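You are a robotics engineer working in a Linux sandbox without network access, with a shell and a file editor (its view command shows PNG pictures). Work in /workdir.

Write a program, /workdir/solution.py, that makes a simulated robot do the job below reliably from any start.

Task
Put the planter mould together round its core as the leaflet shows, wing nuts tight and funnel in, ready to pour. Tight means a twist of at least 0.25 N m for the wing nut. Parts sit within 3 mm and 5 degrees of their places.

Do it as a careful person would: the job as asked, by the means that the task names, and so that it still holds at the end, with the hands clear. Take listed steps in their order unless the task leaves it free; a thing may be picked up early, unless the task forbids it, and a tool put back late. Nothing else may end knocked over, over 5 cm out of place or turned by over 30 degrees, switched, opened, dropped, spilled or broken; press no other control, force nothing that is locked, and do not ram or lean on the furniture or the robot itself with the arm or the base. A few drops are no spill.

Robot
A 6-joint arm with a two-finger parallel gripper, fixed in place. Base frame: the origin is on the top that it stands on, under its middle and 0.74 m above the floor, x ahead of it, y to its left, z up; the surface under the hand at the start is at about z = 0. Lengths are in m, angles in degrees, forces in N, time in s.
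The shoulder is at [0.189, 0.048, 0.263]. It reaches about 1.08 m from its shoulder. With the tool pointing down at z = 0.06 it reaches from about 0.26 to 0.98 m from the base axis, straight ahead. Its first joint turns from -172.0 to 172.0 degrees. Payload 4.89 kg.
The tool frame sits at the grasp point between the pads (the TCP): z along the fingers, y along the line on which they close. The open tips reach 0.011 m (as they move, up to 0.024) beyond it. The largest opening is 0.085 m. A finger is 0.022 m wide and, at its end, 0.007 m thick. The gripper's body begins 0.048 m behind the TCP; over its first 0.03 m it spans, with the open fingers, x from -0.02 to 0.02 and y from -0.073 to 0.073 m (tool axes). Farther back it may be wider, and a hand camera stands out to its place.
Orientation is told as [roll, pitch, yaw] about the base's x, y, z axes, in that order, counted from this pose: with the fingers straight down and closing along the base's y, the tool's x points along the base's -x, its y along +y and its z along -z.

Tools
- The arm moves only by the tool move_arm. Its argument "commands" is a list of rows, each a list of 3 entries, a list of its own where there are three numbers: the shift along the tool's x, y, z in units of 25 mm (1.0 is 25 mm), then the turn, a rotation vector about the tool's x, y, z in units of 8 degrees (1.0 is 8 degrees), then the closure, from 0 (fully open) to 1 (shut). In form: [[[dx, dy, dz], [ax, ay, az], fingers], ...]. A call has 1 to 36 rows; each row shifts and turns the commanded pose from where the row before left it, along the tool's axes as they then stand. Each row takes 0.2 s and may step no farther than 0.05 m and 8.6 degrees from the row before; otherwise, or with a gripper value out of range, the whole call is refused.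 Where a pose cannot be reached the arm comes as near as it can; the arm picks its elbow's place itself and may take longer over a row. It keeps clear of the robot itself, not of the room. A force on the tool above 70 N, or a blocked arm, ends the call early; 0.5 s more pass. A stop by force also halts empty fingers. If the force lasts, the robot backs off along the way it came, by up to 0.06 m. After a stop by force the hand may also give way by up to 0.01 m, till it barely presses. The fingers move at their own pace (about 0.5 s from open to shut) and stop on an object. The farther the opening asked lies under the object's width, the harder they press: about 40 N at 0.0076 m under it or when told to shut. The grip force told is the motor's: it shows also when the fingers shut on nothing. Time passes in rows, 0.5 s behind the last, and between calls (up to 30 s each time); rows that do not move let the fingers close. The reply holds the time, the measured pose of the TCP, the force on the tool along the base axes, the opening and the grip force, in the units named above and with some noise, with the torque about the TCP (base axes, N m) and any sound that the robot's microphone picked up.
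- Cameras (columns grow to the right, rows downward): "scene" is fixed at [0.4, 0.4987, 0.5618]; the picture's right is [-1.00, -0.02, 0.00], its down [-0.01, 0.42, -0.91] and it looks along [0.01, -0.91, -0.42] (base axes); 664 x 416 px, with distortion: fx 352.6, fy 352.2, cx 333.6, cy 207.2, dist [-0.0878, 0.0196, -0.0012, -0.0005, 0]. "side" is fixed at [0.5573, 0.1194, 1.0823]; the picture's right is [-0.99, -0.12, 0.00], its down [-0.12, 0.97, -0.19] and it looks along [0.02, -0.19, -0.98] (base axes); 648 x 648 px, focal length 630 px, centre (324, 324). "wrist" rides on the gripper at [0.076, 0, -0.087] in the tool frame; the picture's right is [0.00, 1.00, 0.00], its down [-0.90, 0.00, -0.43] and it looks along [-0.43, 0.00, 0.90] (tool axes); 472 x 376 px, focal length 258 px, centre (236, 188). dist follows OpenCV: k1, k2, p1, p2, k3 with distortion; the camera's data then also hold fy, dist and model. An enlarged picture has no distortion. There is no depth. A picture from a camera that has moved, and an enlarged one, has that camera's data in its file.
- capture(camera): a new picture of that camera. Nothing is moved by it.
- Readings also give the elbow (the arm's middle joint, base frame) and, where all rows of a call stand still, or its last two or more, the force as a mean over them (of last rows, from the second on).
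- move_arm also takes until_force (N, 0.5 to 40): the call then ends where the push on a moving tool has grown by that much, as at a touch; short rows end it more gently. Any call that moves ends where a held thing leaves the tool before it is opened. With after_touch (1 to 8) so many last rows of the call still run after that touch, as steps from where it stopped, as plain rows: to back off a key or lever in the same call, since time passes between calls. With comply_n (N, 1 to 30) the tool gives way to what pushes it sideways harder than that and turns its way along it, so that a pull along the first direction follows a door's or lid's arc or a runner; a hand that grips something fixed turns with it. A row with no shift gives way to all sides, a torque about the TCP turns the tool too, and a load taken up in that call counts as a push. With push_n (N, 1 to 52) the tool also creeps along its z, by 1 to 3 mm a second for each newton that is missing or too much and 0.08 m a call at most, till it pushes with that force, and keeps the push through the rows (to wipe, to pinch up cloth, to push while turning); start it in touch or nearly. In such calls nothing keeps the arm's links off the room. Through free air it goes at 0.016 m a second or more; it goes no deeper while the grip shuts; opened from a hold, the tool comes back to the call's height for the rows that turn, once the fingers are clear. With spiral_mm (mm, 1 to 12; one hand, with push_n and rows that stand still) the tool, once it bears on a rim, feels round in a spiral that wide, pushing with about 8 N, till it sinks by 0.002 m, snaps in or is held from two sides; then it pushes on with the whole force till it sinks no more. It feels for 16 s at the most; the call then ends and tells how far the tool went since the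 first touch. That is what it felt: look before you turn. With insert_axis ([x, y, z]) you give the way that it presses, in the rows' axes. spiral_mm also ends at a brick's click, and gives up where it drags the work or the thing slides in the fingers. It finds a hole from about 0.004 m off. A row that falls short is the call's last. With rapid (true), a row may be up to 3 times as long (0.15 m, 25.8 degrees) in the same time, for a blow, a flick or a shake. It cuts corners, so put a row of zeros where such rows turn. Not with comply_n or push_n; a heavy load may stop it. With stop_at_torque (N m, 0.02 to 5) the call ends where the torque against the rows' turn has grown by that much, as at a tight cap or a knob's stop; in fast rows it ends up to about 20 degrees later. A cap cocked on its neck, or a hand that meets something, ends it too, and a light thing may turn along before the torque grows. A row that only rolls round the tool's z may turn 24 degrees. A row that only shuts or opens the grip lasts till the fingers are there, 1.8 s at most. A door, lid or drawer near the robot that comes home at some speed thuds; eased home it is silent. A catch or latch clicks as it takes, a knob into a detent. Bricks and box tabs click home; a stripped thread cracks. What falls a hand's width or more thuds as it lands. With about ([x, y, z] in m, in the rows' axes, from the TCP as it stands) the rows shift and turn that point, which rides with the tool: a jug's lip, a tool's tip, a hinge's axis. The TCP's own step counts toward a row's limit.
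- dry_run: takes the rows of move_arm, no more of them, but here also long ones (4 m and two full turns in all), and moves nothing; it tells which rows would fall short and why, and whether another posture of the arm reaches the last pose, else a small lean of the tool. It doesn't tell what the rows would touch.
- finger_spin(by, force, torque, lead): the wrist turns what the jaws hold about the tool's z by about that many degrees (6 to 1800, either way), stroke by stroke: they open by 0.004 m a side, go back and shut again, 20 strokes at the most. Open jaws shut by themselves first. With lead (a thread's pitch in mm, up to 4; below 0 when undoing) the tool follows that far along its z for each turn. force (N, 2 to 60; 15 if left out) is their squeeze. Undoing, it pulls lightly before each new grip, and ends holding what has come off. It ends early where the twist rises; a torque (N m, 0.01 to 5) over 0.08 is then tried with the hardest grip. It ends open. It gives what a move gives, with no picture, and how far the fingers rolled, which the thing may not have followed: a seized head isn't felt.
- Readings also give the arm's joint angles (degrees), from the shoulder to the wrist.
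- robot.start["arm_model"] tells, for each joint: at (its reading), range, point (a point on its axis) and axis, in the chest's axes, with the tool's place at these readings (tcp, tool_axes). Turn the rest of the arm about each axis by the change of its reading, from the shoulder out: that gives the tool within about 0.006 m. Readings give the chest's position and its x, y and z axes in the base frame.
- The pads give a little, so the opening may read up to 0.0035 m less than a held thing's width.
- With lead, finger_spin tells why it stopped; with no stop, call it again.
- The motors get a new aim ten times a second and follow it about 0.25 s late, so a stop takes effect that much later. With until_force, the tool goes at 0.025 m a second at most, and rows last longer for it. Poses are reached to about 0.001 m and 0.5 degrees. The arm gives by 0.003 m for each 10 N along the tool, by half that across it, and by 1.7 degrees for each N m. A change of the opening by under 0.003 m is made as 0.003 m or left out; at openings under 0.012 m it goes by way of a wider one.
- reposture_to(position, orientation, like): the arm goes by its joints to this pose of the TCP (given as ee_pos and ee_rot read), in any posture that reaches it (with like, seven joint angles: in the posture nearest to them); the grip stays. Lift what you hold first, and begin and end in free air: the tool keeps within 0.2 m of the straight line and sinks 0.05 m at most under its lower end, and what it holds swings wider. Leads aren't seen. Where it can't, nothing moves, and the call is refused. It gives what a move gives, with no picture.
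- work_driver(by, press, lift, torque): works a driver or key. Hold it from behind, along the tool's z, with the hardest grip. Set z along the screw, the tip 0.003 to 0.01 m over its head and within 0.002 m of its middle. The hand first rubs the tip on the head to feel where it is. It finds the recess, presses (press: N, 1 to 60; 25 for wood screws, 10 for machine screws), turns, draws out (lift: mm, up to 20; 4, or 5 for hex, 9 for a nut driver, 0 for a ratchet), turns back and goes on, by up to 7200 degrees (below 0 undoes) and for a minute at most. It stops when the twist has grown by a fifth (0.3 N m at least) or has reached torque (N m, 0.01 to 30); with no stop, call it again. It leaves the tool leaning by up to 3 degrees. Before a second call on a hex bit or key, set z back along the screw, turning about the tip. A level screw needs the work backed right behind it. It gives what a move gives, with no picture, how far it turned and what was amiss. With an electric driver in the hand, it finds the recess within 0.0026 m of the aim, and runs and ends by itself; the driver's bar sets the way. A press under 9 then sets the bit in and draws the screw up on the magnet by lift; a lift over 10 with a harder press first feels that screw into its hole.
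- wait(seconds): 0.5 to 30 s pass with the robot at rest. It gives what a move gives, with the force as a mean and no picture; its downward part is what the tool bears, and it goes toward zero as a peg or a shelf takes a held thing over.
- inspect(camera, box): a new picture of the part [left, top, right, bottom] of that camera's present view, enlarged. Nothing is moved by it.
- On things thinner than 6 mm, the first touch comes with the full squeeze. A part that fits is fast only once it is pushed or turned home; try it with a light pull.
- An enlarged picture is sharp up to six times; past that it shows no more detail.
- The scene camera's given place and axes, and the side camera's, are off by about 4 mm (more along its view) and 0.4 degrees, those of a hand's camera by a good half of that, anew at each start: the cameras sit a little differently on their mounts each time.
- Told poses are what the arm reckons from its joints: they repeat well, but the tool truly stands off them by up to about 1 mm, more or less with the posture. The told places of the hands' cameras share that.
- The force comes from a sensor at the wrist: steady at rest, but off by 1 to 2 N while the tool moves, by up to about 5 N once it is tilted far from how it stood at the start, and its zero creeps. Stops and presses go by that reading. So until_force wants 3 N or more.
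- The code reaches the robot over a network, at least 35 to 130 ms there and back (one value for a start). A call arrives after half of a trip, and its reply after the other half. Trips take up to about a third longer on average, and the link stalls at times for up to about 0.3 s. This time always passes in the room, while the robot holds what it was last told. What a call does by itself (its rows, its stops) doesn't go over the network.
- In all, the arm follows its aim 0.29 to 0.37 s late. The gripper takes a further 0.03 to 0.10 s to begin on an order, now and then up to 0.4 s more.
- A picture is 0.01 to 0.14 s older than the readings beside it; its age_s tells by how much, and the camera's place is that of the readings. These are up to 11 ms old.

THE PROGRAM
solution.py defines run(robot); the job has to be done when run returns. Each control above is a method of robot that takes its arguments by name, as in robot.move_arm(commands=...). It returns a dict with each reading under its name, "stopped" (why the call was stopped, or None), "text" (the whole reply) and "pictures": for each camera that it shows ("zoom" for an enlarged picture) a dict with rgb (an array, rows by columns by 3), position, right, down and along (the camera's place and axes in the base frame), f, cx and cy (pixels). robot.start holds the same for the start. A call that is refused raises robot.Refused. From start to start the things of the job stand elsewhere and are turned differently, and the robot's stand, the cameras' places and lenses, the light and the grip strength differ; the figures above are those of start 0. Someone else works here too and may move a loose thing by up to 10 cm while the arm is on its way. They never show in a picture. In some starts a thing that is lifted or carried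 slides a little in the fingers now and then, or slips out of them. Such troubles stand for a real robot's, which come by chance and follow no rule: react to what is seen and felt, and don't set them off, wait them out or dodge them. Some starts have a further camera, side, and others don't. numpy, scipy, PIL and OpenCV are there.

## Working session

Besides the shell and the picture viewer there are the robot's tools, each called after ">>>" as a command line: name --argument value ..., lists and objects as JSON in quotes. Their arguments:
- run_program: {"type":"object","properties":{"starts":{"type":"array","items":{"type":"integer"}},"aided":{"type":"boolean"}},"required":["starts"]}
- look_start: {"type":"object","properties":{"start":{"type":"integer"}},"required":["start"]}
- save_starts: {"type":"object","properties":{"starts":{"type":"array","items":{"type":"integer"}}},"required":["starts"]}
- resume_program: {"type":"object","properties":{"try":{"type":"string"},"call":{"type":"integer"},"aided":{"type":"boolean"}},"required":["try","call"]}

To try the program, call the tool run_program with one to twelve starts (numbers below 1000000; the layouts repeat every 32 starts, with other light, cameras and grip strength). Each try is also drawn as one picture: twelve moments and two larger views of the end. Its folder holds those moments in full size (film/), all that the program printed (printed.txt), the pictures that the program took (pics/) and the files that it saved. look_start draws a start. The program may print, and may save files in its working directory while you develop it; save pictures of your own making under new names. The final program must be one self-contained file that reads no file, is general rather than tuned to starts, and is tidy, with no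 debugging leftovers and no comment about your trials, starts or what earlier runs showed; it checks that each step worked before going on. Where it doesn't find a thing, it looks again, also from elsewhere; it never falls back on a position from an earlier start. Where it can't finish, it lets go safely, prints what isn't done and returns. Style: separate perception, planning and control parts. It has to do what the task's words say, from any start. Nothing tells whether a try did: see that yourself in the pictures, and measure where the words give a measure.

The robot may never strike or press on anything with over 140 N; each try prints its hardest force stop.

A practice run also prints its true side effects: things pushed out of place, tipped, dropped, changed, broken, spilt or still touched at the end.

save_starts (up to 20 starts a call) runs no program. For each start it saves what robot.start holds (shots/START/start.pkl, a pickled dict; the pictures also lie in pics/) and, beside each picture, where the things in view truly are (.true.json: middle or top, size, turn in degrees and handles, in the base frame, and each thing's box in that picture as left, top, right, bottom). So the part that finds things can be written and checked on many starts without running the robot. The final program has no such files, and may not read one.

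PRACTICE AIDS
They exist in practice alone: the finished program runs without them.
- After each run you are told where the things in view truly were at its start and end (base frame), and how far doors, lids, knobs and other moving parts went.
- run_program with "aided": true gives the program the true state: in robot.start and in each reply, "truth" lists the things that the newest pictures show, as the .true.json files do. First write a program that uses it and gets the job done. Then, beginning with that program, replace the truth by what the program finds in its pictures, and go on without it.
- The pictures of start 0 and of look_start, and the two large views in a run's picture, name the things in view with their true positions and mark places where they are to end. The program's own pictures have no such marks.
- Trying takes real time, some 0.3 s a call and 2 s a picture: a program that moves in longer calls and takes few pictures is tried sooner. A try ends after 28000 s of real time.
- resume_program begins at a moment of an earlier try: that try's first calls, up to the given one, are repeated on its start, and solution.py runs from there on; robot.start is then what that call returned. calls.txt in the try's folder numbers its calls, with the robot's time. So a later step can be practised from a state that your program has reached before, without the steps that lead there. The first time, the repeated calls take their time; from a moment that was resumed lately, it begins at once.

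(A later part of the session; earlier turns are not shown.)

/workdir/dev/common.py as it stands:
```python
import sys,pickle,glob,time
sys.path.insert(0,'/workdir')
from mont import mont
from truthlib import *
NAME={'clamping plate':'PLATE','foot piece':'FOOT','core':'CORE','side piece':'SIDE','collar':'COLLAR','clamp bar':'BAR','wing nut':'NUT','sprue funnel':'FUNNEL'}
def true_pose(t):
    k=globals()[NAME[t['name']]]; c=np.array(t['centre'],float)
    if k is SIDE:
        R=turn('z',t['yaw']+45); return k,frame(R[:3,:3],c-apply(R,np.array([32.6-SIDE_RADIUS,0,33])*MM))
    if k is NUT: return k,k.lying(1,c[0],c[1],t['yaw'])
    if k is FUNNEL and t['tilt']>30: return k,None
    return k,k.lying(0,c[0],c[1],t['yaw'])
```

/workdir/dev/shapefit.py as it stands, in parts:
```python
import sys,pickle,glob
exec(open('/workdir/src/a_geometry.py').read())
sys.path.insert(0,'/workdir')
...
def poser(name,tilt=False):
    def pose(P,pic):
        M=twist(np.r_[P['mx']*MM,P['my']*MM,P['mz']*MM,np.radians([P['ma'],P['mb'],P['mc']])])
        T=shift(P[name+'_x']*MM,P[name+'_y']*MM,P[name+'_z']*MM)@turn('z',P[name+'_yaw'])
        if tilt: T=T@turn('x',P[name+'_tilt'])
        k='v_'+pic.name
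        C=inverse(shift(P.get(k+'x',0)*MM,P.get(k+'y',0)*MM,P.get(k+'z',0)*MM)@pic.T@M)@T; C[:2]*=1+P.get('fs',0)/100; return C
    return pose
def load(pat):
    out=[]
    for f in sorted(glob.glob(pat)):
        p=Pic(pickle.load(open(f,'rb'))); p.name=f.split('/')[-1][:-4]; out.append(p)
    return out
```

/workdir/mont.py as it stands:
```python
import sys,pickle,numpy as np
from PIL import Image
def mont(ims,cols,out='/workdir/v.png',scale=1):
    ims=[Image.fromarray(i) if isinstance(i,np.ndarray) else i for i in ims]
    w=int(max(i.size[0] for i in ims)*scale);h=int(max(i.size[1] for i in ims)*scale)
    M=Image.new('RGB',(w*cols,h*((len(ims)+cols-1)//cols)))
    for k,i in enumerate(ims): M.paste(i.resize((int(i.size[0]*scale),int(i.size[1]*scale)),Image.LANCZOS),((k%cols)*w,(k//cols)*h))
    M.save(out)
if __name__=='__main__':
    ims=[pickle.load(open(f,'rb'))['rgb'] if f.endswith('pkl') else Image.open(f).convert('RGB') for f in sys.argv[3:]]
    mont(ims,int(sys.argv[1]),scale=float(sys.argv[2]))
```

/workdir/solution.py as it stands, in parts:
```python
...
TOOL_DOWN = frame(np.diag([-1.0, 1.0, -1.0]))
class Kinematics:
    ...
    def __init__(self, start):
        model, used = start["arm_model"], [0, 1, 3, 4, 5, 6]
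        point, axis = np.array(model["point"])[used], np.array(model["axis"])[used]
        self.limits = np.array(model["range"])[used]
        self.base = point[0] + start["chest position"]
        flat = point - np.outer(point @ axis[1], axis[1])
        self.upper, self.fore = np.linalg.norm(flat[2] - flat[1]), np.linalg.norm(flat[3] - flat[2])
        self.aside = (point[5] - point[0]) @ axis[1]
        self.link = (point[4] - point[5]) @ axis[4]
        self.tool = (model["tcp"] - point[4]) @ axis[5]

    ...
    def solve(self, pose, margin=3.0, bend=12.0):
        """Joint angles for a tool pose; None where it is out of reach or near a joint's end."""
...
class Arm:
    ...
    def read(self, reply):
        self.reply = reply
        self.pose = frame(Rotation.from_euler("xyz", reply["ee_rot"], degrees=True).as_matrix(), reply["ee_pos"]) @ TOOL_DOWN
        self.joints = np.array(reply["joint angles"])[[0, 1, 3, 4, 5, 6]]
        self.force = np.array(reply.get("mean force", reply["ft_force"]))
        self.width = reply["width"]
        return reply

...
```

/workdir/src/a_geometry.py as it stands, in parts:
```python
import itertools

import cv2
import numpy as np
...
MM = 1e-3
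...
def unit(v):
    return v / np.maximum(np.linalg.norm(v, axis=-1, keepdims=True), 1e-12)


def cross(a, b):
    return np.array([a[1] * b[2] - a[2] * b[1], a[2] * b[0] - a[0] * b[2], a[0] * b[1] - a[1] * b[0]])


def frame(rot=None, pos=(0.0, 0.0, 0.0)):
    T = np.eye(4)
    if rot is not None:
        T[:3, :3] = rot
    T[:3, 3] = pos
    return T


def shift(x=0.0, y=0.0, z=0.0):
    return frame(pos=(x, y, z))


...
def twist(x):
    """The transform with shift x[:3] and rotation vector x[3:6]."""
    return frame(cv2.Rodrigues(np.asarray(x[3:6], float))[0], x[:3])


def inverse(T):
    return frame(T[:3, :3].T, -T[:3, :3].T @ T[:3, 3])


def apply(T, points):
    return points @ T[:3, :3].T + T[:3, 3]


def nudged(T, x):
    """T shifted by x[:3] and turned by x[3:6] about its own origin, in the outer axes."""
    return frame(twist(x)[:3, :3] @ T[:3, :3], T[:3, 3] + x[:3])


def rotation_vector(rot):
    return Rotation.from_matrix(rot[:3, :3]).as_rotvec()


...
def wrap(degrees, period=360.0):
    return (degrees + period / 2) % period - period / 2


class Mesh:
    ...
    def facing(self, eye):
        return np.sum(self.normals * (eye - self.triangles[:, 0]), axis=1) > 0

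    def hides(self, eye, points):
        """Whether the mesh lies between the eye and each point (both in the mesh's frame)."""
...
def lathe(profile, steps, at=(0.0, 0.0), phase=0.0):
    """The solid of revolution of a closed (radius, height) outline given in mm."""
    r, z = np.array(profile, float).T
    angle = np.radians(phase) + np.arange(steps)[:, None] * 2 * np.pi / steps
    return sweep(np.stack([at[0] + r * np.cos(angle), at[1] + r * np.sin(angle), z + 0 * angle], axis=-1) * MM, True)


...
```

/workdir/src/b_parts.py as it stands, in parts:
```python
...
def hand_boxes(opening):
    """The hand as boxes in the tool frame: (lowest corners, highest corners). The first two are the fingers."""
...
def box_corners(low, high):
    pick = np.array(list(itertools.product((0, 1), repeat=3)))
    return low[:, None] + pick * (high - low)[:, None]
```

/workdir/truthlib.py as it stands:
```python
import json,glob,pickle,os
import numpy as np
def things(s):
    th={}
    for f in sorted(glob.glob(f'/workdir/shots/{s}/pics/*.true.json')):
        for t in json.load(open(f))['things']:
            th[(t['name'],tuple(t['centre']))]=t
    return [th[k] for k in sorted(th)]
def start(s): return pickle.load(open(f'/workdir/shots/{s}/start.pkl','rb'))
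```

```bash
cd /workdir; 
python3 - <<'E'
import re
p='src/a_geometry.py'; s=open(p).read()
s=s.replace("import itertools\n","import itertools\nfrom functools import cached_property\n")
open(p,'w').write(s)
E
cat > src/c1_pictures.py <<'E'


class Part:
    """A part and where it is believed to be."""

    def __init__(self, kind, pose):
        self.kind, self.pose = kind, pose

    @property
    def centre(self):
        return apply(self.pose, self.kind.centre)

    @property
    def points(self):
        return apply(self.pose, self.kind.points)


# ======================================================================================
# Perception: pictures
# ======================================================================================

EDGE_BINS = 12


class Picture:
    """A picture and its camera. The lens holds that camera's corrections: shift, turn and focal length."""

    def __init__(self, data, lens, mount=None, opening=None):
        self.rgb, self.f, self.lens, self.opening = data["rgb"], data["f"], lens, opening
        self.size = np.array(self.rgb.shape[1::-1])
        self.centre = np.array([data["cx"], data["cy"]]) - 0.5
        u, _, vt = np.linalg.svd(np.stack([data["right"], data["down"], data["along"]], axis=1))
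        self.told = frame(u @ vt, data["position"])
        self.tool = None if mount is None else self.told @ inverse(mount)

    @property
    def eye(self):
        return apply(self.told, self.lens[:3])

    def pixels(self, points, change=0.0):
        lens = self.lens + change
        p = apply(inverse(self.told @ twist(lens)), points)
        return self.centre + self.f * (1 + lens[6]) * p[..., :2] / np.maximum(p[..., 2:], MM)

    def contains(self, pixels, border=0):
        return np.all((pixels >= border) & (pixels <= self.size - 1 - border), axis=-1)

    def ground(self, pixel, height):
        """Where a pixel's ray meets a level plane; None if it does not."""
        ray = (self.told @ twist(self.lens))[:3, :3] @ np.r_[(pixel - self.centre) / (self.f * (1 + self.lens[6])), 1]
        return self.eye + ray * (height - self.eye[2]) / ray[2] if ray[2] < -0.1 else None

    def behind_hand(self, points):
        if self.tool is None:
            return np.zeros(len(points), bool)
        low, high = hand_boxes(self.opening)[:, :-2]
        eye, points = apply(inverse(self.tool), self.eye), apply(inverse(self.tool), points)
        rays = (points - eye)[:, None] + 1e-12
        a, b = (low - eye) / rays, (high - eye) / rays
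        near, far = np.minimum(a, b).max(axis=2), np.maximum(a, b).min(axis=2)
        return np.any((near < far) & (near < 1) & (far > 0), axis=1)

    def hand_mask(self):
        mask = np.zeros(self.rgb.shape[:2], np.uint8)
        if self.tool is not None:
            low, high = hand_boxes(self.opening)[:, :-4]
            for corners in box_corners(low - MM, high + MM):
                outline = np.clip(self.pixels(apply(self.tool, corners)), -3e4, 3e4)
                cv2.fillConvexPoly(mask, cv2.convexHull(np.rint(outline).astype(np.int32)), 1)
        return mask > 0

    def silhouette(self, part, scale=1.0):
        mesh, mask = part.kind.rough, np.zeros(np.rint(self.size[::-1] * scale).astype(int), np.uint8)
        corners = np.clip((self.pixels(apply(part.pose, mesh.vertices)) + 0.5) * scale - 0.5, -3e4, 3e4)
        front = mesh.faces[mesh.facing(apply(inverse(part.pose), self.eye))]
        for triangle in np.rint(corners * 4).astype(np.int32)[front]:
            cv2.fillConvexPoly(mask, triangle, 1, shift=2)
        return mask > 0

    @cached_property
    def tone(self):
        return cv2.GaussianBlur(16 * np.sqrt(self.rgb.astype(np.float32)), (0, 0), 1.0)

    @cached_property
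    def gradient(self):
        """Strength and direction of the colour gradient, and the least strength that stands out from the grain."""
        gx, gy = (cv2.Sobel(self.tone, cv2.CV_32F, *order) / 8 for order in ((1, 0), (0, 1)))
        xx, yy, xy = (gx * gx).sum(axis=2), (gy * gy).sum(axis=2), (gx * gy).sum(axis=2)
        strength = np.sqrt((xx + yy + np.hypot(xx - yy, 2 * xy)) / 2)
        return strength, np.arctan2(2 * xy, xx - yy) / 2, max(1.0, 2.5 * float(np.percentile(strength, 40)))

    @cached_property
    def edge_distance(self):
        """For each direction, the distance from every pixel to the nearest edge that faces that way."""
        strength, angle, floor = self.gradient
        dx, dy = ((100 * strength * along(angle)).astype(np.int16) for along in (np.cos, np.sin))
        edges = cv2.Canny(dx, dy, 100 * floor, 150 * floor, L2gradient=True) > 0
        maps = []
        for k in range(EDGE_BINS):
            alike = edges & (np.abs(wrap(np.degrees(angle) - k * 180 / EDGE_BINS, 180)) < 200 / EDGE_BINS)
            maps.append(cv2.distanceTransform((~alike).astype(np.uint8), cv2.DIST_L2, 3))
        return np.minimum(np.stack(maps) * 4, 255).astype(np.uint8)

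    def distance_to_edge(self, pixels, normals):
        bins = np.rint(np.arctan2(normals[:, 1], normals[:, 0]) * EDGE_BINS / np.pi).astype(int) % EDGE_BINS
        x, y = (np.clip(pixels[..., k] + 0.5, 0, self.size[k] - 1).astype(np.int32) for k in (0, 1))
        return self.edge_distance[bins, y, x] * np.float32(0.25)

    def edges_across(self, pixels, normals, reach, count=3):
        """Offsets and weights of the strongest edges along each normal, to a fraction of a pixel."""
        steps, colours = np.arange(-reach - 1.5, reach + 1.51, 0.5), 0.0
        for aside in (-2, 0, 2):
            at = (pixels + aside * normals[:, ::-1] * (-1, 1))[:, None] + steps[:, None] * normals[:, None]
            colours = colours + cv2.remap(self.tone, at.astype(np.float32), None, cv2.INTER_CUBIC,
                                          borderMode=cv2.BORDER_REPLICATE) / 3
        strength = np.linalg.norm(colours[:, 2:] - colours[:, :-2], axis=2) / self.gradient[2]
        a, b, c = strength[:, :-2], strength[:, 1:-1], strength[:, 2:]
        offsets = steps[2:-2] + 0.25 * (a - c) / np.minimum(a - 2 * b + c, -1e-6)
        weights = np.where((b > a) & (b >= c) & (b > 0.8), b / (b + 3), 0)
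        best = np.argsort(-weights, axis=1)[:, :count]
        return np.take_along_axis(offsets, best, 1), np.take_along_axis(weights, best, 1)


# ======================================================================================
# Perception: fitting the parts' edges to pictures
# ======================================================================================

def leeway(x, y, z, roll, pitch, yaw):
    """How far a pose may be off, given in mm and degrees."""
    return np.r_[np.array([x, y, z]) * MM, np.radians([roll, pitch, yaw])]


def visible_edges(picture, parts, others, most=500):
    """Points on those edges of the parts that show in the picture, and the edges' normals there."""
    starts, ends = [], []
    for part in parts:
        mesh = part.kind.mesh
        front = mesh.facing(apply(inverse(part.pose), picture.eye))[mesh.sides]
        edges = mesh.edges[(front[:, 0] != front[:, 1]) | (mesh.crease & front.any(axis=1))]
        a, b = (apply(part.pose, mesh.vertices[edges[:, k]]) for k in (0, 1))
        pieces = np.ceil(np.linalg.norm(b - a, axis=1) / (4 * MM)).astype(int)
        which = np.repeat(np.arange(len(a)), pieces)
        step = ((b - a) / np.maximum(pieces, 1)[:, None])[which]
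        starts.append(a[which] + step * (np.arange(len(which)) - (np.cumsum(pieces) - pieces)[which])[:, None])
        ends.append(starts[-1] + step)
    a, b = np.vstack(starts), np.vstack(ends)
    way = picture.pixels(b) - picture.pixels(a)
    length = np.linalg.norm(way, axis=1) * picture.contains(picture.pixels((a + b) / 2), -20)
    run = np.cumsum(length)
    marks = np.arange(1.0, run[-1], max(3.0, run[-1] / (2 * most)))
    which = np.searchsorted(run, marks)
    points = b[which] + (a - b)[which] * ((run[which] - marks) / length[which])[:, None]
    shown = picture.contains(picture.pixels(points), 4) & ~picture.behind_hand(points)
    rays = unit(points - picture.eye)
    for part in [*parts, *others]:
        near = shown & (np.linalg.norm(np.cross(rays, part.centre - picture.eye), axis=1) < part.kind.radius)
        if near.any():
            local = inverse(part.pose)
            shown[near] = ~part.kind.mesh.hides(apply(local, picture.eye), apply(local, points[near]))
    return points[shown], unit(way[which][shown])[:, ::-1] * (-1, 1)


class Fit:
    """The rigid motion that lays some parts' edges best on the pictures' edges.

    spread: the leeway of that motion in the frame `about`; others: parts that may hide these;
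    lens_spread: the leeway of the camera's corrections, where these are to be found too.
    """

    def __init__(self, parts, pictures, spread, others=(), about=None, lens_spread=np.zeros(7)):
        self.parts, self.pictures, self.others = parts, pictures, others
        self.about = shift(*parts[0].centre) if about is None else about
        spread = np.r_[spread, lens_spread]
        self.scale = np.diag(spread)[:, spread > 0]
        self.x = np.zeros(self.scale.shape[1])
        self.score, self.doubt = 0.0, spread[:6]
        for stage, reach in ((self._search, 1.0), (self._search, 0.25), (self._refine, 4.0), (self._refine, 2.5)):
            views = self._views()
            if sum(len(view[1]) for view in views) < 20:
                self.score = 0.0
                break
            stage(views, reach)
        self.motion, self.lens_change = self._motion(self.x), (self.scale @ self.x)[6:]
        self.poses = [self.motion @ part.pose for part in parts]

    def _motion(self, x):
        return self.about @ twist(self.scale @ x) @ inverse(self.about)

    def _views(self):
        """For each picture: the edge points' pixels, their normals, and how the pixels move with the unknowns."""
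        motion, views = self._motion(self.x), []
        parts = [Part(part.kind, motion @ part.pose) for part in self.parts]
        for picture in self.pictures:
            points, normals = visible_edges(picture, parts, self.others)
            if len(points):
                points = apply(inverse(motion), points)
                at = [picture.pixels(apply(self._motion(x), points), (self.scale @ x)[6:])
                      for x in [self.x, *(self.x + 0.01 * np.eye(len(self.x)))]]
                views.append((picture, at[0], normals, 100 * np.stack([u - at[0] for u in at[1:]], axis=2)))
        return views

    def _search(self, views, reach):
        """Random search, ever closer round the best steps so far."""
        thin = 1 + sum(len(view[1]) for view in views) // 250
        views = [(picture, *(a[::thin].astype(np.float32) for a in arrays)) for picture, *arrays in views]
        slopes = np.vstack([np.einsum("ij,ijk->ik", normals, slope) for _, _, normals, slope in views])
        effect, axes = np.linalg.eigh(slopes.T @ slopes / len(slopes))
        effect = np.sqrt(np.maximum(effect, 1e-9))
        random, best = np.random.default_rng(0), np.zeros((1, len(self.x)))
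        for blur in np.geomspace(max(1.5 * reach * effect.max(), 2.0), 0.7, 6):
            noise = random.standard_normal((1200, len(self.x))) * np.minimum(1.2 * reach, blur / effect) @ axes.T
            steps = np.vstack([best, best[np.arange(1200) % len(best)] + noise]).astype(np.float32)
            tolerance, cost = np.float32(1.5 + 0.4 * blur), 0.0
            for picture, pixels, normals, slope in views:
                moved_to = pixels + (steps @ slope.reshape(-1, len(self.x)).T).reshape(len(steps), -1, 2)
                cost = cost + np.minimum(picture.distance_to_edge(moved_to, normals) / tolerance, 1).sum(axis=1)
            cost = cost / len(slopes) + 0.004 * np.sum((self.x + steps) ** 2, axis=1)
            best = steps[np.argsort(cost)[:24]]
        self.x = self.x + best[0]

    def _refine(self, views, reach):
        """Robust least squares on the edges near by."""
        slopes = np.vstack([np.einsum("ij,ijk->ik", normals, slope) for _, _, normals, slope in views])
        found = [picture.edges_across(pixels, normals, reach) for picture, pixels, normals, _ in views]
        offsets, strengths = (np.vstack(column) for column in zip(*found))
        step = np.zeros(len(self.x))
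        for blur in np.geomspace(0.6 * reach, 0.35 * reach, 6):
            weights = strengths * np.exp(-0.5 * ((offsets - (slopes @ step)[:, None]) / blur) ** 2)
            weights *= 0.1 / blur ** 2 / (weights.sum(axis=1, keepdims=True) + 0.1)
            information = slopes.T @ (slopes * weights.sum(axis=1, keepdims=True)) + np.eye(len(step))
            step = np.linalg.solve(information, slopes.T @ (weights * offsets).sum(axis=1) - self.x)
        self.x = self.x + step
        self.doubt = np.sqrt(np.diag(self.scale @ np.linalg.inv(information) @ self.scale.T))[:6]
        self.score = np.mean(np.concatenate([picture.distance_to_edge(pixels + slope @ step, normals) < 1.6
                                             for picture, pixels, normals, slope in views]))
E
cat > build.py <<'E'
import glob,sys
src=''.join(open(f).read() for f in sorted(glob.glob('/workdir/src/*.py')))
for f in sys.argv[1:]: src+='\n\n'+open(f).read()
open('/workdir/solution.py','w').write(src); compile(src,'solution.py','exec'); print(src.count('\n'),'lines')
E
cat > dev/load.py <<'E'
import glob as _g
for _f in sorted(_g.glob('/workdir/src/*.py')): exec(compile(open(_f).read(),_f,'exec'))
exec(open('/workdir/dev/common.py').read())
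np.set_printoptions(precision=2,suppress=True,linewidth=170)
def overlay(pic,parts,others=(),hand=False):
    im=pic.rgb.copy()
    if parts:
        P,n=visible_edges(pic,parts,others); u=pic.pixels(P); d=pic.distance_to_edge(u,n)
        for (x,y),e in zip(np.rint(u).astype(int),d): im[y:y+2,x:x+2]=(0,255,0) if e<1.6 else (255,0,255)
    if hand:
        m=pic.hand_mask().astype(np.uint8); im[(m-cv2.erode(m,np.ones((3,3))))>0]=(255,255,0)
    return im
def dpose(A,B):
    return np.r_[(B[:3,3]-A[:3,3])*1e3,np.degrees(rotation_vector(B@inverse(A)))]
E
cat > t.py <<'E'
exec(open('dev/load.py').read())
st=start(0); print(st['arm_model']['range'])
w=st['pictures']['wrist']; print({k:v for k,v in w.items() if k!='rgb'})
lens=np.zeros(7); tool=frame(Rotation.from_euler('xyz',st['ee_rot'],degrees=True).as_matrix(),st['ee_pos'])@TOOL_DOWN
mount=inverse(tool)@Picture(w,lens).told; print(mount.round(4).tolist())
parts=[Part(*true_pose(t)) for t in things(0) if t['name'] in NAME]
def pics(n): return [Picture(pickle.load(open(f,'rb')),lens,mount,0.0853) for f in sorted(glob.glob(f'geo/{n}*.pkl'))]
plate=[p for p in parts if p.kind is PLATE][0]
P=pics('plate')
for sub in (P[:1],P):
  t=time.time(); f=Fit([plate],sub,leeway(4,4,1,0,0,2),lens_spread=np.r_[leeway(2,2,2,.3,.3,.3),0.015]); print(time.time()-t,f.score,dpose(plate.pose,f.poses[0]),f.lens_change*1e3)
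lens+=f.lens_change; plate.pose=f.poses[0]
ims=[]
rng=np.random.default_rng(1)
for n,k in (('foot',FOOT),('core',CORE),('side',SIDE),('collar',COLLAR),('funnel',FUNNEL),('nut',NUT),('bar',BAR)):
    for j,p in enumerate(pics(n)):
        c=[q for q in parts if q.kind is k]; q=min(c,key=lambda q:np.linalg.norm(p.pixels(q.centre)-p.size/2))
        g=Part(k,nudged(q.pose,rng.standard_normal(6)*leeway(3,3,0,0,0,5)))
        t=time.time(); f=Fit([g],[p],leeway(3,3,0.5,0,0,5*(k.period>0)),others=[o for o in parts if o is not q])
        print(n,j,'%.2fs %.2f'%(time.time()-t,f.score),dpose(q.pose,f.poses[0])[[0,1,2,5]],'%.1f'%p.gradient[2])
        if j==1: ims.append(overlay(p,[Part(k,f.poses[0])],hand=True))
ims.append(overlay(P[1],[plate],hand=True))
mont(ims,4,scale=0.8)
E
python3 t.py
```

```text
[[-170.0, 170.0], [-95.0, 112.0], [0.0, 0.0], [2.0, 164.0], [-66.0, 273.0], [-170.0, 170.0], [-175.0, 175.0]]
{'position': array([ 0.26, -0.35,  0.41]), 'right': array([-0.,  1., -0.]), 'down': array([0.9 , 0.  , 0.43]), 'along': array([ 0.43,  0.  , -0.9 ]), 'f': 257.8, 'cx': 236.0, 'cy': 188.0, 'age_s': 0.051}
[[0.0019, -0.9033, -0.4291, 0.0756], [1.0, 0.0012, 0.0019, -0.0009], [-0.0012, -0.4291, 0.9033, -0.0864], [0.0, 0.0, 0.0, 1.0]]
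0.15092134475708008 0.9304635761589404 [ 1.01 -0.85 -0.21  0.    0.    0.55] [  0.21   0.14  -0.88  -1.37  -2.58  -1.21 -13.56]
0.39581751823425293 0.9372239014182748 [-0.46 -0.26  0.34  0.    0.    0.69] [  0.57  -0.92  -2.91  -1.39  -2.27  -3.58 -11.21]
foot 0 0.13s 0.92 [ 0.28 -0.05 -0.38  0.49] 1.8
foot 1 0.14s 0.89 [-0.25  0.24 -0.57  0.5 ] 1.5
foot 2 0.12s 0.93 [ 0.27  0.   -0.52  0.46] 1.7
foot 3 0.12s 0.88 [ 0.48 -0.03 -0.51  0.53] 1.9
foot 4 0.12s 0.95 [ 0.55 -0.05 -0.58  0.43] 1.7
foot 5 0.13s 0.94 [ 0.14  0.12 -0.2   0.47] 1.4
core 0 0.11s 0.92 [-0.56  0.22  0.37 -3.42] 1.2
core 1 0.10s 0.95 [-0.73  0.16  0.03 -2.53] 1.1
core 2 0.11s 0.94 [ 0.    0.37  0.49 -2.51] 1.3
core 3 0.10s 0.97 [-0.69  0.57 -0.22 -1.57] 1.2
core 4 0.11s 0.98 [-0.52 -0.02  0.5  -2.33] 1.1
side 0 0.10s 0.94 [-0.46 -1.06 -0.14  0.07] 1.2
side 1 0.10s 0.97 [-0.65 -0.79  0.01  0.04] 1.2
side 2 0.10s 0.89 [-0.21 -0.8  -0.21  0.15] 1.4
side 3 0.11s 0.91 [-0.07 -0.89  0.25  0.29] 1.4
side 4 0.11s 0.91 [ 0.03 -0.88  0.16  0.3 ] 1.4
side 5 0.11s 0.93 [-0.2  -0.65 -0.32  0.09] 1.3
side 6 0.11s 0.96 [-0.5  -0.79 -0.24  0.14] 1.2
side 7 0.11s 0.97 [-0.48 -1.3  -0.02  0.08] 1.4
collar 0 0.12s 1.00 [ 0.04  0.02 -0.16  3.33] 1.8
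collar 1 0.12s 0.96 [ 0.42  0.08 -0.81 -5.  ] 1.6
collar 2 0.11s 0.99 [ 0.08 -0.15 -0.11  2.66] 2.0
collar 3 0.11s 0.99 [-0.03 -0.37 -0.23 -4.75] 1.5
funnel 0 0.11s 0.99 [ 0.1  -0.4   0.02 -0.27] 1.6
funnel 1 0.12s 0.87 [ 0.26 -0.15 -0.27 -5.8 ] 1.4
funnel 2 0.12s 0.88 [ 0.55 -0.43 -0.29  8.14] 1.5
funnel 3 0.11s 0.98 [ 0.04 -0.17 -0.07 -1.18] 1.6
funnel 4 0.11s 0.98 [-0.02 -0.23  0.08  1.05] 1.6
nut 0 0.10s 0.81 [-0.88 -0.3  -0.04  0.68] 1.1
nut 1 0.10s 0.82 [-1.25  0.24  0.02  0.9 ] 1.1
nut 2 0.10s 0.78 [-0.47 -0.25 -0.64  0.34] 1.2
nut 3 0.10s 0.89 [-0.5  -0.08 -0.26  0.88] 1.2
nut 4 0.10s 0.86 [-0.2  -0.13 -0.49  0.63] 1.0
nut 5 0.11s 0.92 [-0.27 -0.12 -0.17  0.64] 1.2
nut 6 0.11s 0.89 [-0.3  -0.23 -0.25  0.55] 1.3
bar 0 0.10s 0.94 [ 0.5  -2.98  0.23  0.5 ] 1.5
bar 1 0.11s 0.84 [-0.54 -0.88 -0.32  0.65] 1.5
bar 2 0.10s 0.92 [-1.05 -0.09 -0.18  0.6 ] 1.4
bar 3 0.11s 0.87 [-0.55 -0.5   0.07  0.64] 1.3
```

View /workdir/v.png

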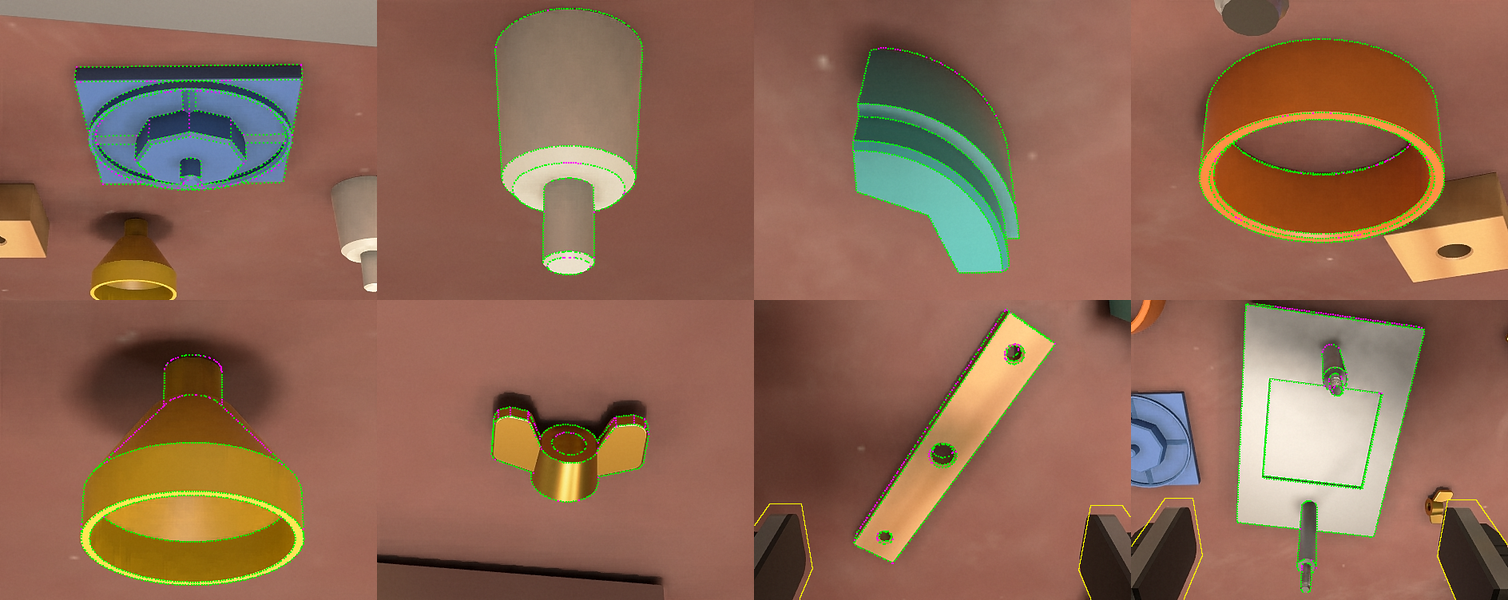

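```bash
cd /workdir; cat >> t.py <<'E'
ims=[]
for n,k,js in (('funnel',FUNNEL,(1,2)),('bar',BAR,(0,3))):
    for j in js:
        p=pics(n)[j]; q=[q for q in parts if q.kind is k][0]
        f=Fit([q],[p],leeway(3,3,0.5,0,0,5*(k.period>0)))
        ims+=[overlay(p,[Part(k,f.poses[0])])]
mont(ims,2,scale=1.6)
E
python3 t.py >/dev/null; cat dev/shapes0.py
```

```text
exec(open('/workdir/dev/shapefit.py').read())
def side(P):
    secs=[]
    for k in np.r_[-1,np.linspace(-1,1,15),1]:
        j=len(secs); sec=[]
        for r,z in [(0,0),(P['s_ro'],0),(P['s_ro'],P['s_hs']),(P['s_rs'],P['s_hs']),(P['s_rs'],P['s_hc']),(P['s_rc'],P['s_h']),(0,P['s_h'])]:
            rr=r or P['s_ri']; a=k*(np.pi/4-(P['s_gap']+(0 if j in(0,16) else P['s_c']))/rr)
            if not r: r=rr*np.cos(np.pi/8)/np.cos(abs(a)-np.pi/8)
            sec.append((r*np.cos(a)-35,r*np.sin(a),z or (P['s_c'] if j in(0,16) else 0)))
        secs.append(sec)
    return [sweep(np.array(secs)*MM,False)]
def core(P): return [lathe([(0,0),(P['c_r0'],0),(P['c_r1'],P['c_h1']),(P['c_r2'],P['c_h2']),(P['c_rs'],P['c_h2']),(P['c_rs'],P['c_h3']),(P['c_rt'],P['c_h']),(0,P['c_h'])],64)]
def collar(P): return [lathe([(P['k_rb'],0),(P['k_ro'],0),(P['k_ro'],P['k_h']),(P['k_rc'],P['k_h']),(P['k_ri'],P['k_hc']),(P['k_ri'],P['k_hb'])],64)]
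def funnel(P): return [lathe([(P['f_ri'],0),(P['f_rs'],0),(P['f_rs'],P['f_hs']),(P['f_r'],P['f_hr']),(P['f_r'],P['f_h']),(P['f_rr'],P['f_h']),(P['f_rr'],P['f_hi']),(P['f_ri'],P['f_hj'])],64)]
def foot(P):
    return [slab(rectangle(P['t_a'],P['t_a']),0,P['t_h']),
      lathe([(P['t_ri'],P['t_h']),(P['t_ro'],P['t_h']),(P['t_ro'],P['t_hr']),(P['t_rc'],P['t_hr']),(P['t_ri'],P['t_hc'])],64),
      lathe([(0,P['t_h']),(P['t_rb'],P['t_h']),(P['t_rb'],P['t_hb1']),(P['t_rb2'],P['t_hb']),(0,P['t_hb'])],8),
      lathe([(0,P['t_hb']),(P['t_rp'],P['t_hb']),(P['t_rp'],P['t_hp1']),(P['t_rp2'],P['t_hp']),(0,P['t_hp'])],32)]+[
      moved(sweep(np.array([[(x,-P['t_w'],P['t_h']),(x,P['t_w'],P['t_h']),(x,0,P['t_hw'])] for x in (26,47)])*MM,False),turn('z',a)) for a in (0,90,180,270)]
def plate(P):
    H=P['p_h']
    pr=[((P['p_a'],P['p_b']),0),((P['p_a'],P['p_b']),H),((P['p_r'],P['p_r']),H),((P['p_r2'],P['p_r2']),P['p_hf'])]
    S=[sweep(np.array([[(x,y,z) for x,y in rectangle(*ab)] for ab,z in pr])*MM,False)]
    for s in(-1,1): S.append(lathe([(0,H),(P['p_rp'],H),(P['p_rp'],P['p_hs']),(P['p_rs'],P['p_hs']),(P['p_rs'],P['p_hc']),(P['p_rt'],P['p_ht']),(0,P['p_ht'])],32,at=(s*P['p_d'],0)))
    return S
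def bar(P):
    return [slab(rectangle(P['b_a'],P['b_b']),0,P['b_h'])]+[lathe([(r,P['b_h']-P['b_c']),(rc,P['b_h']+0.01),(rc,P['b_h']+0.02),(r,P['b_h']+0.03)],32,at=(x,0)) for x,r,rc in((0,P['b_r'],P['b_rc']),(P['b_d'],P['b_rs'],P['b_rsc']),(-P['b_d'],P['b_rs'],P['b_rsc']))]
def nut(P):
    hub=lathe([(P['n_rc'],0),(P['n_r0'],0),(P['n_r1'],P['n_h']),(P['n_ri'],P['n_h']),(P['n_ri'],P['n_hc'])],32)
    o=[(6,P['n_z0']),(P['n_x1'],P['n_z1']),(P['n_w'],P['n_z2']),(P['n_w'],P['n_z3']),(P['n_x4'],P['n_z4']),(P['n_x5'],P['n_z5']),(P['n_x6'],P['n_z6']),(6,P['n_z7'])]
    w=moved(slab(o,-P['n_t'],P['n_t']),turn('x',90))
    return [hub,w,moved(w,turn('z',180))]
P=dict(mx=0,my=0,mz=0,ma=0,mb=0,mc=0,
 s_ri=28,s_ro=46,s_hs=52,s_rs=43,s_hc=64,s_rc=41,s_h=66,s_gap=0.2,
 c_r0=19,c_r1=16,c_h1=38,c_r2=13,c_h2=41,c_rs=5.5,c_h3=59,c_rt=4.5,c_h=60,
 k_rb=44.5,k_ro=48,k_h=34,k_rc=45,k_ri=43.3,k_hc=32.5,k_hb=1.5,
 f_ri=5,f_rs=7.5,f_hs=12,f_r=26,f_hr=36,f_h=48,f_rr=24,f_hi=37,f_hj=13,
 t_a=50,t_h=8,t_ri=46.5,t_ro=49.5,t_hr=13,t_rc=47.8,t_hc=11.5,t_rb=27.5,t_hb1=21.5,t_rb2=26,t_hb=23,t_rp=4.5,t_hp1=32,t_rp2=3.5,t_hp=33,t_w=3,t_hw=10.5,
 p_h=16,p_a=110,p_b=75,p_r=52,p_r2=50.5,p_hf=14,p_rp=8,p_hs=103,p_rs=4,p_hc=131,p_rt=3,p_ht=133,p_d=80,
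 b_a=98,b_b=17,b_h=14,b_c=1,b_r=7.5,b_rc=8.8,b_d=80,b_rs=4.6,b_rsc=5.8,
 n_rc=5,n_r0=9.5,n_r1=8,n_h=13,n_ri=4.2,n_hc=1,n_z0=2,n_x1=19.5,n_z1=7.5,n_w=21,n_z2=10,n_z3=19.5,n_x4=19.5,n_z4=22,n_x5=16.5,n_z5=23,n_x6=13.5,n_z6=21.5,n_z7=11,n_t=2)
for n,(x,y,yaw) in dict(side=(426+3,17+3,47),core=(866,-92,0),collar=(789,-344,0),funnel=(911,-227,0),foot=(791,-193,1),plate=(614,-204,82),bar=(218,-342,57),nut=(484+11,-116-1,-96)).items():
    P.update({n+'_x':x,n+'_y':y,n+'_z':0,n+'_yaw':yaw})
P['nut_z']=9.5;P['nut_tilt']=97
FN=dict(side=side,core=core,collar=collar,funnel=funnel,foot=foot,plate=plate,bar=bar,nut=nut)
JOBS={n:[(p,FN[n],poser(n,n=='nut')) for p in load('/workdir/geo/%s?.pkl'%n)+(load('/workdir/geo/stud?.pkl') if n=='plate' else []) if p.name not in('bar0',)] for n in FN}
```

View /workdir/v.png

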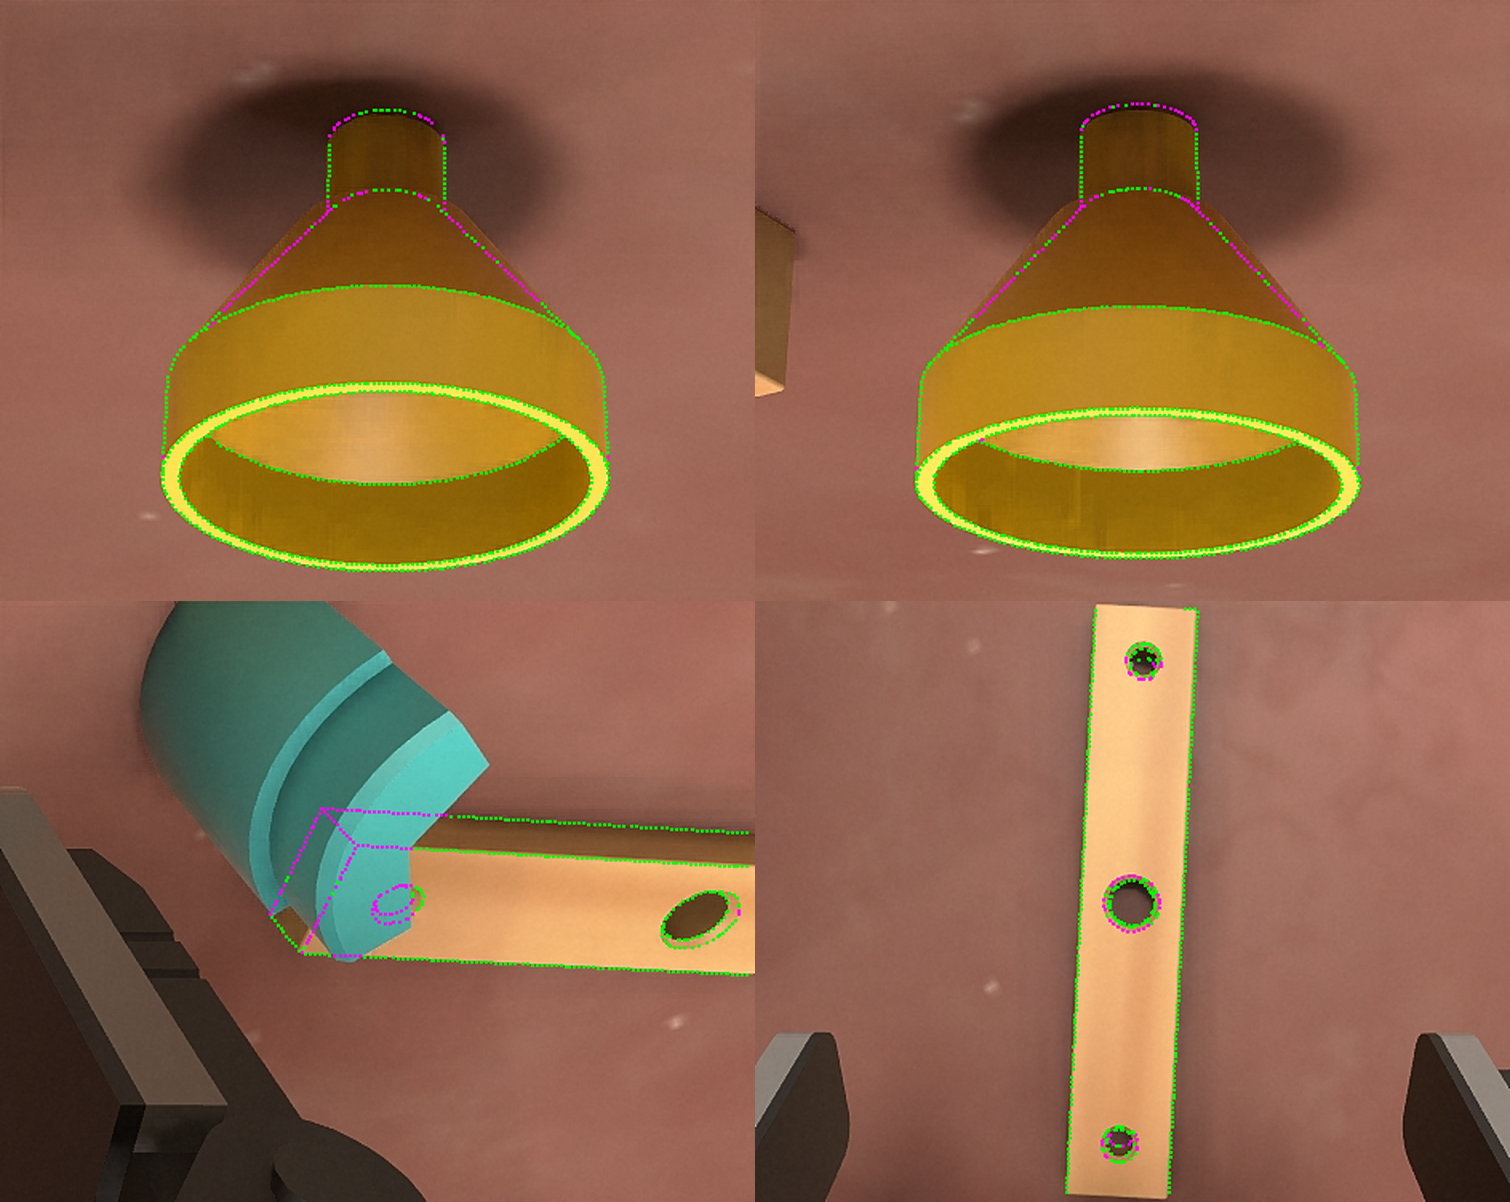

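```bash
cd /workdir; cat > t2.py <<'E'
exec(open('dev/shapes0.py').read())
def funnel(P): return [lathe([(P['f_ri'],0),(P['f_rc'],0),(P['f_rs'],P['f_hc']),(P['f_rs'],P['f_hs']),(P['f_rb'],P['f_hs']),(P['f_r'],P['f_hr']),(P['f_r'],P['f_h']),(P['f_rr'],P['f_h']),(P['f_rr'],P['f_hi']),(P['f_ri'],P['f_hj'])],64)]
P.update(f_rc=6,f_hc=1.5,f_rb=10,f_rs=7.3,f_hj=13.8,fs=-1.4)
J=[(p,funnel,poser('funnel')) for p in load('/workdir/geo/funnel?.pkl')]
sig=dict(funnel_x=1,funnel_y=1,funnel_z=1,mx=1,my=1,mz=2,f_rc=1,f_hc=1,f_rb=1,f_rs=.5,f_hs=1,f_hr=1,f_hi=1,f_ri=1,f_hj=1)
for p,_,_ in J: sig.update({'v_'+p.name+a:0.3 for a in 'xyz'}); P.update({'v_'+p.name+a:0 for a in 'xyz'})
solve(J,P,sig,[14,10,6,4,3,2]); overlay(J,P,cols=3,scale=1)
E
python3 t2.py
```

```text
inl 0.99 rms 0.31 funnel_x=911.42 funnel_y=-227.29? funnel_z=0.40? mx=0.13? my=-0.07? mz=-2.64 f_rc=6.00? f_hc=0.77 f_rb=10.71 f_rs=7.33 f_hs=13.53 f_hr=35.91 f_hi=36.70 f_ri=4.71 f_hj=13.69
```

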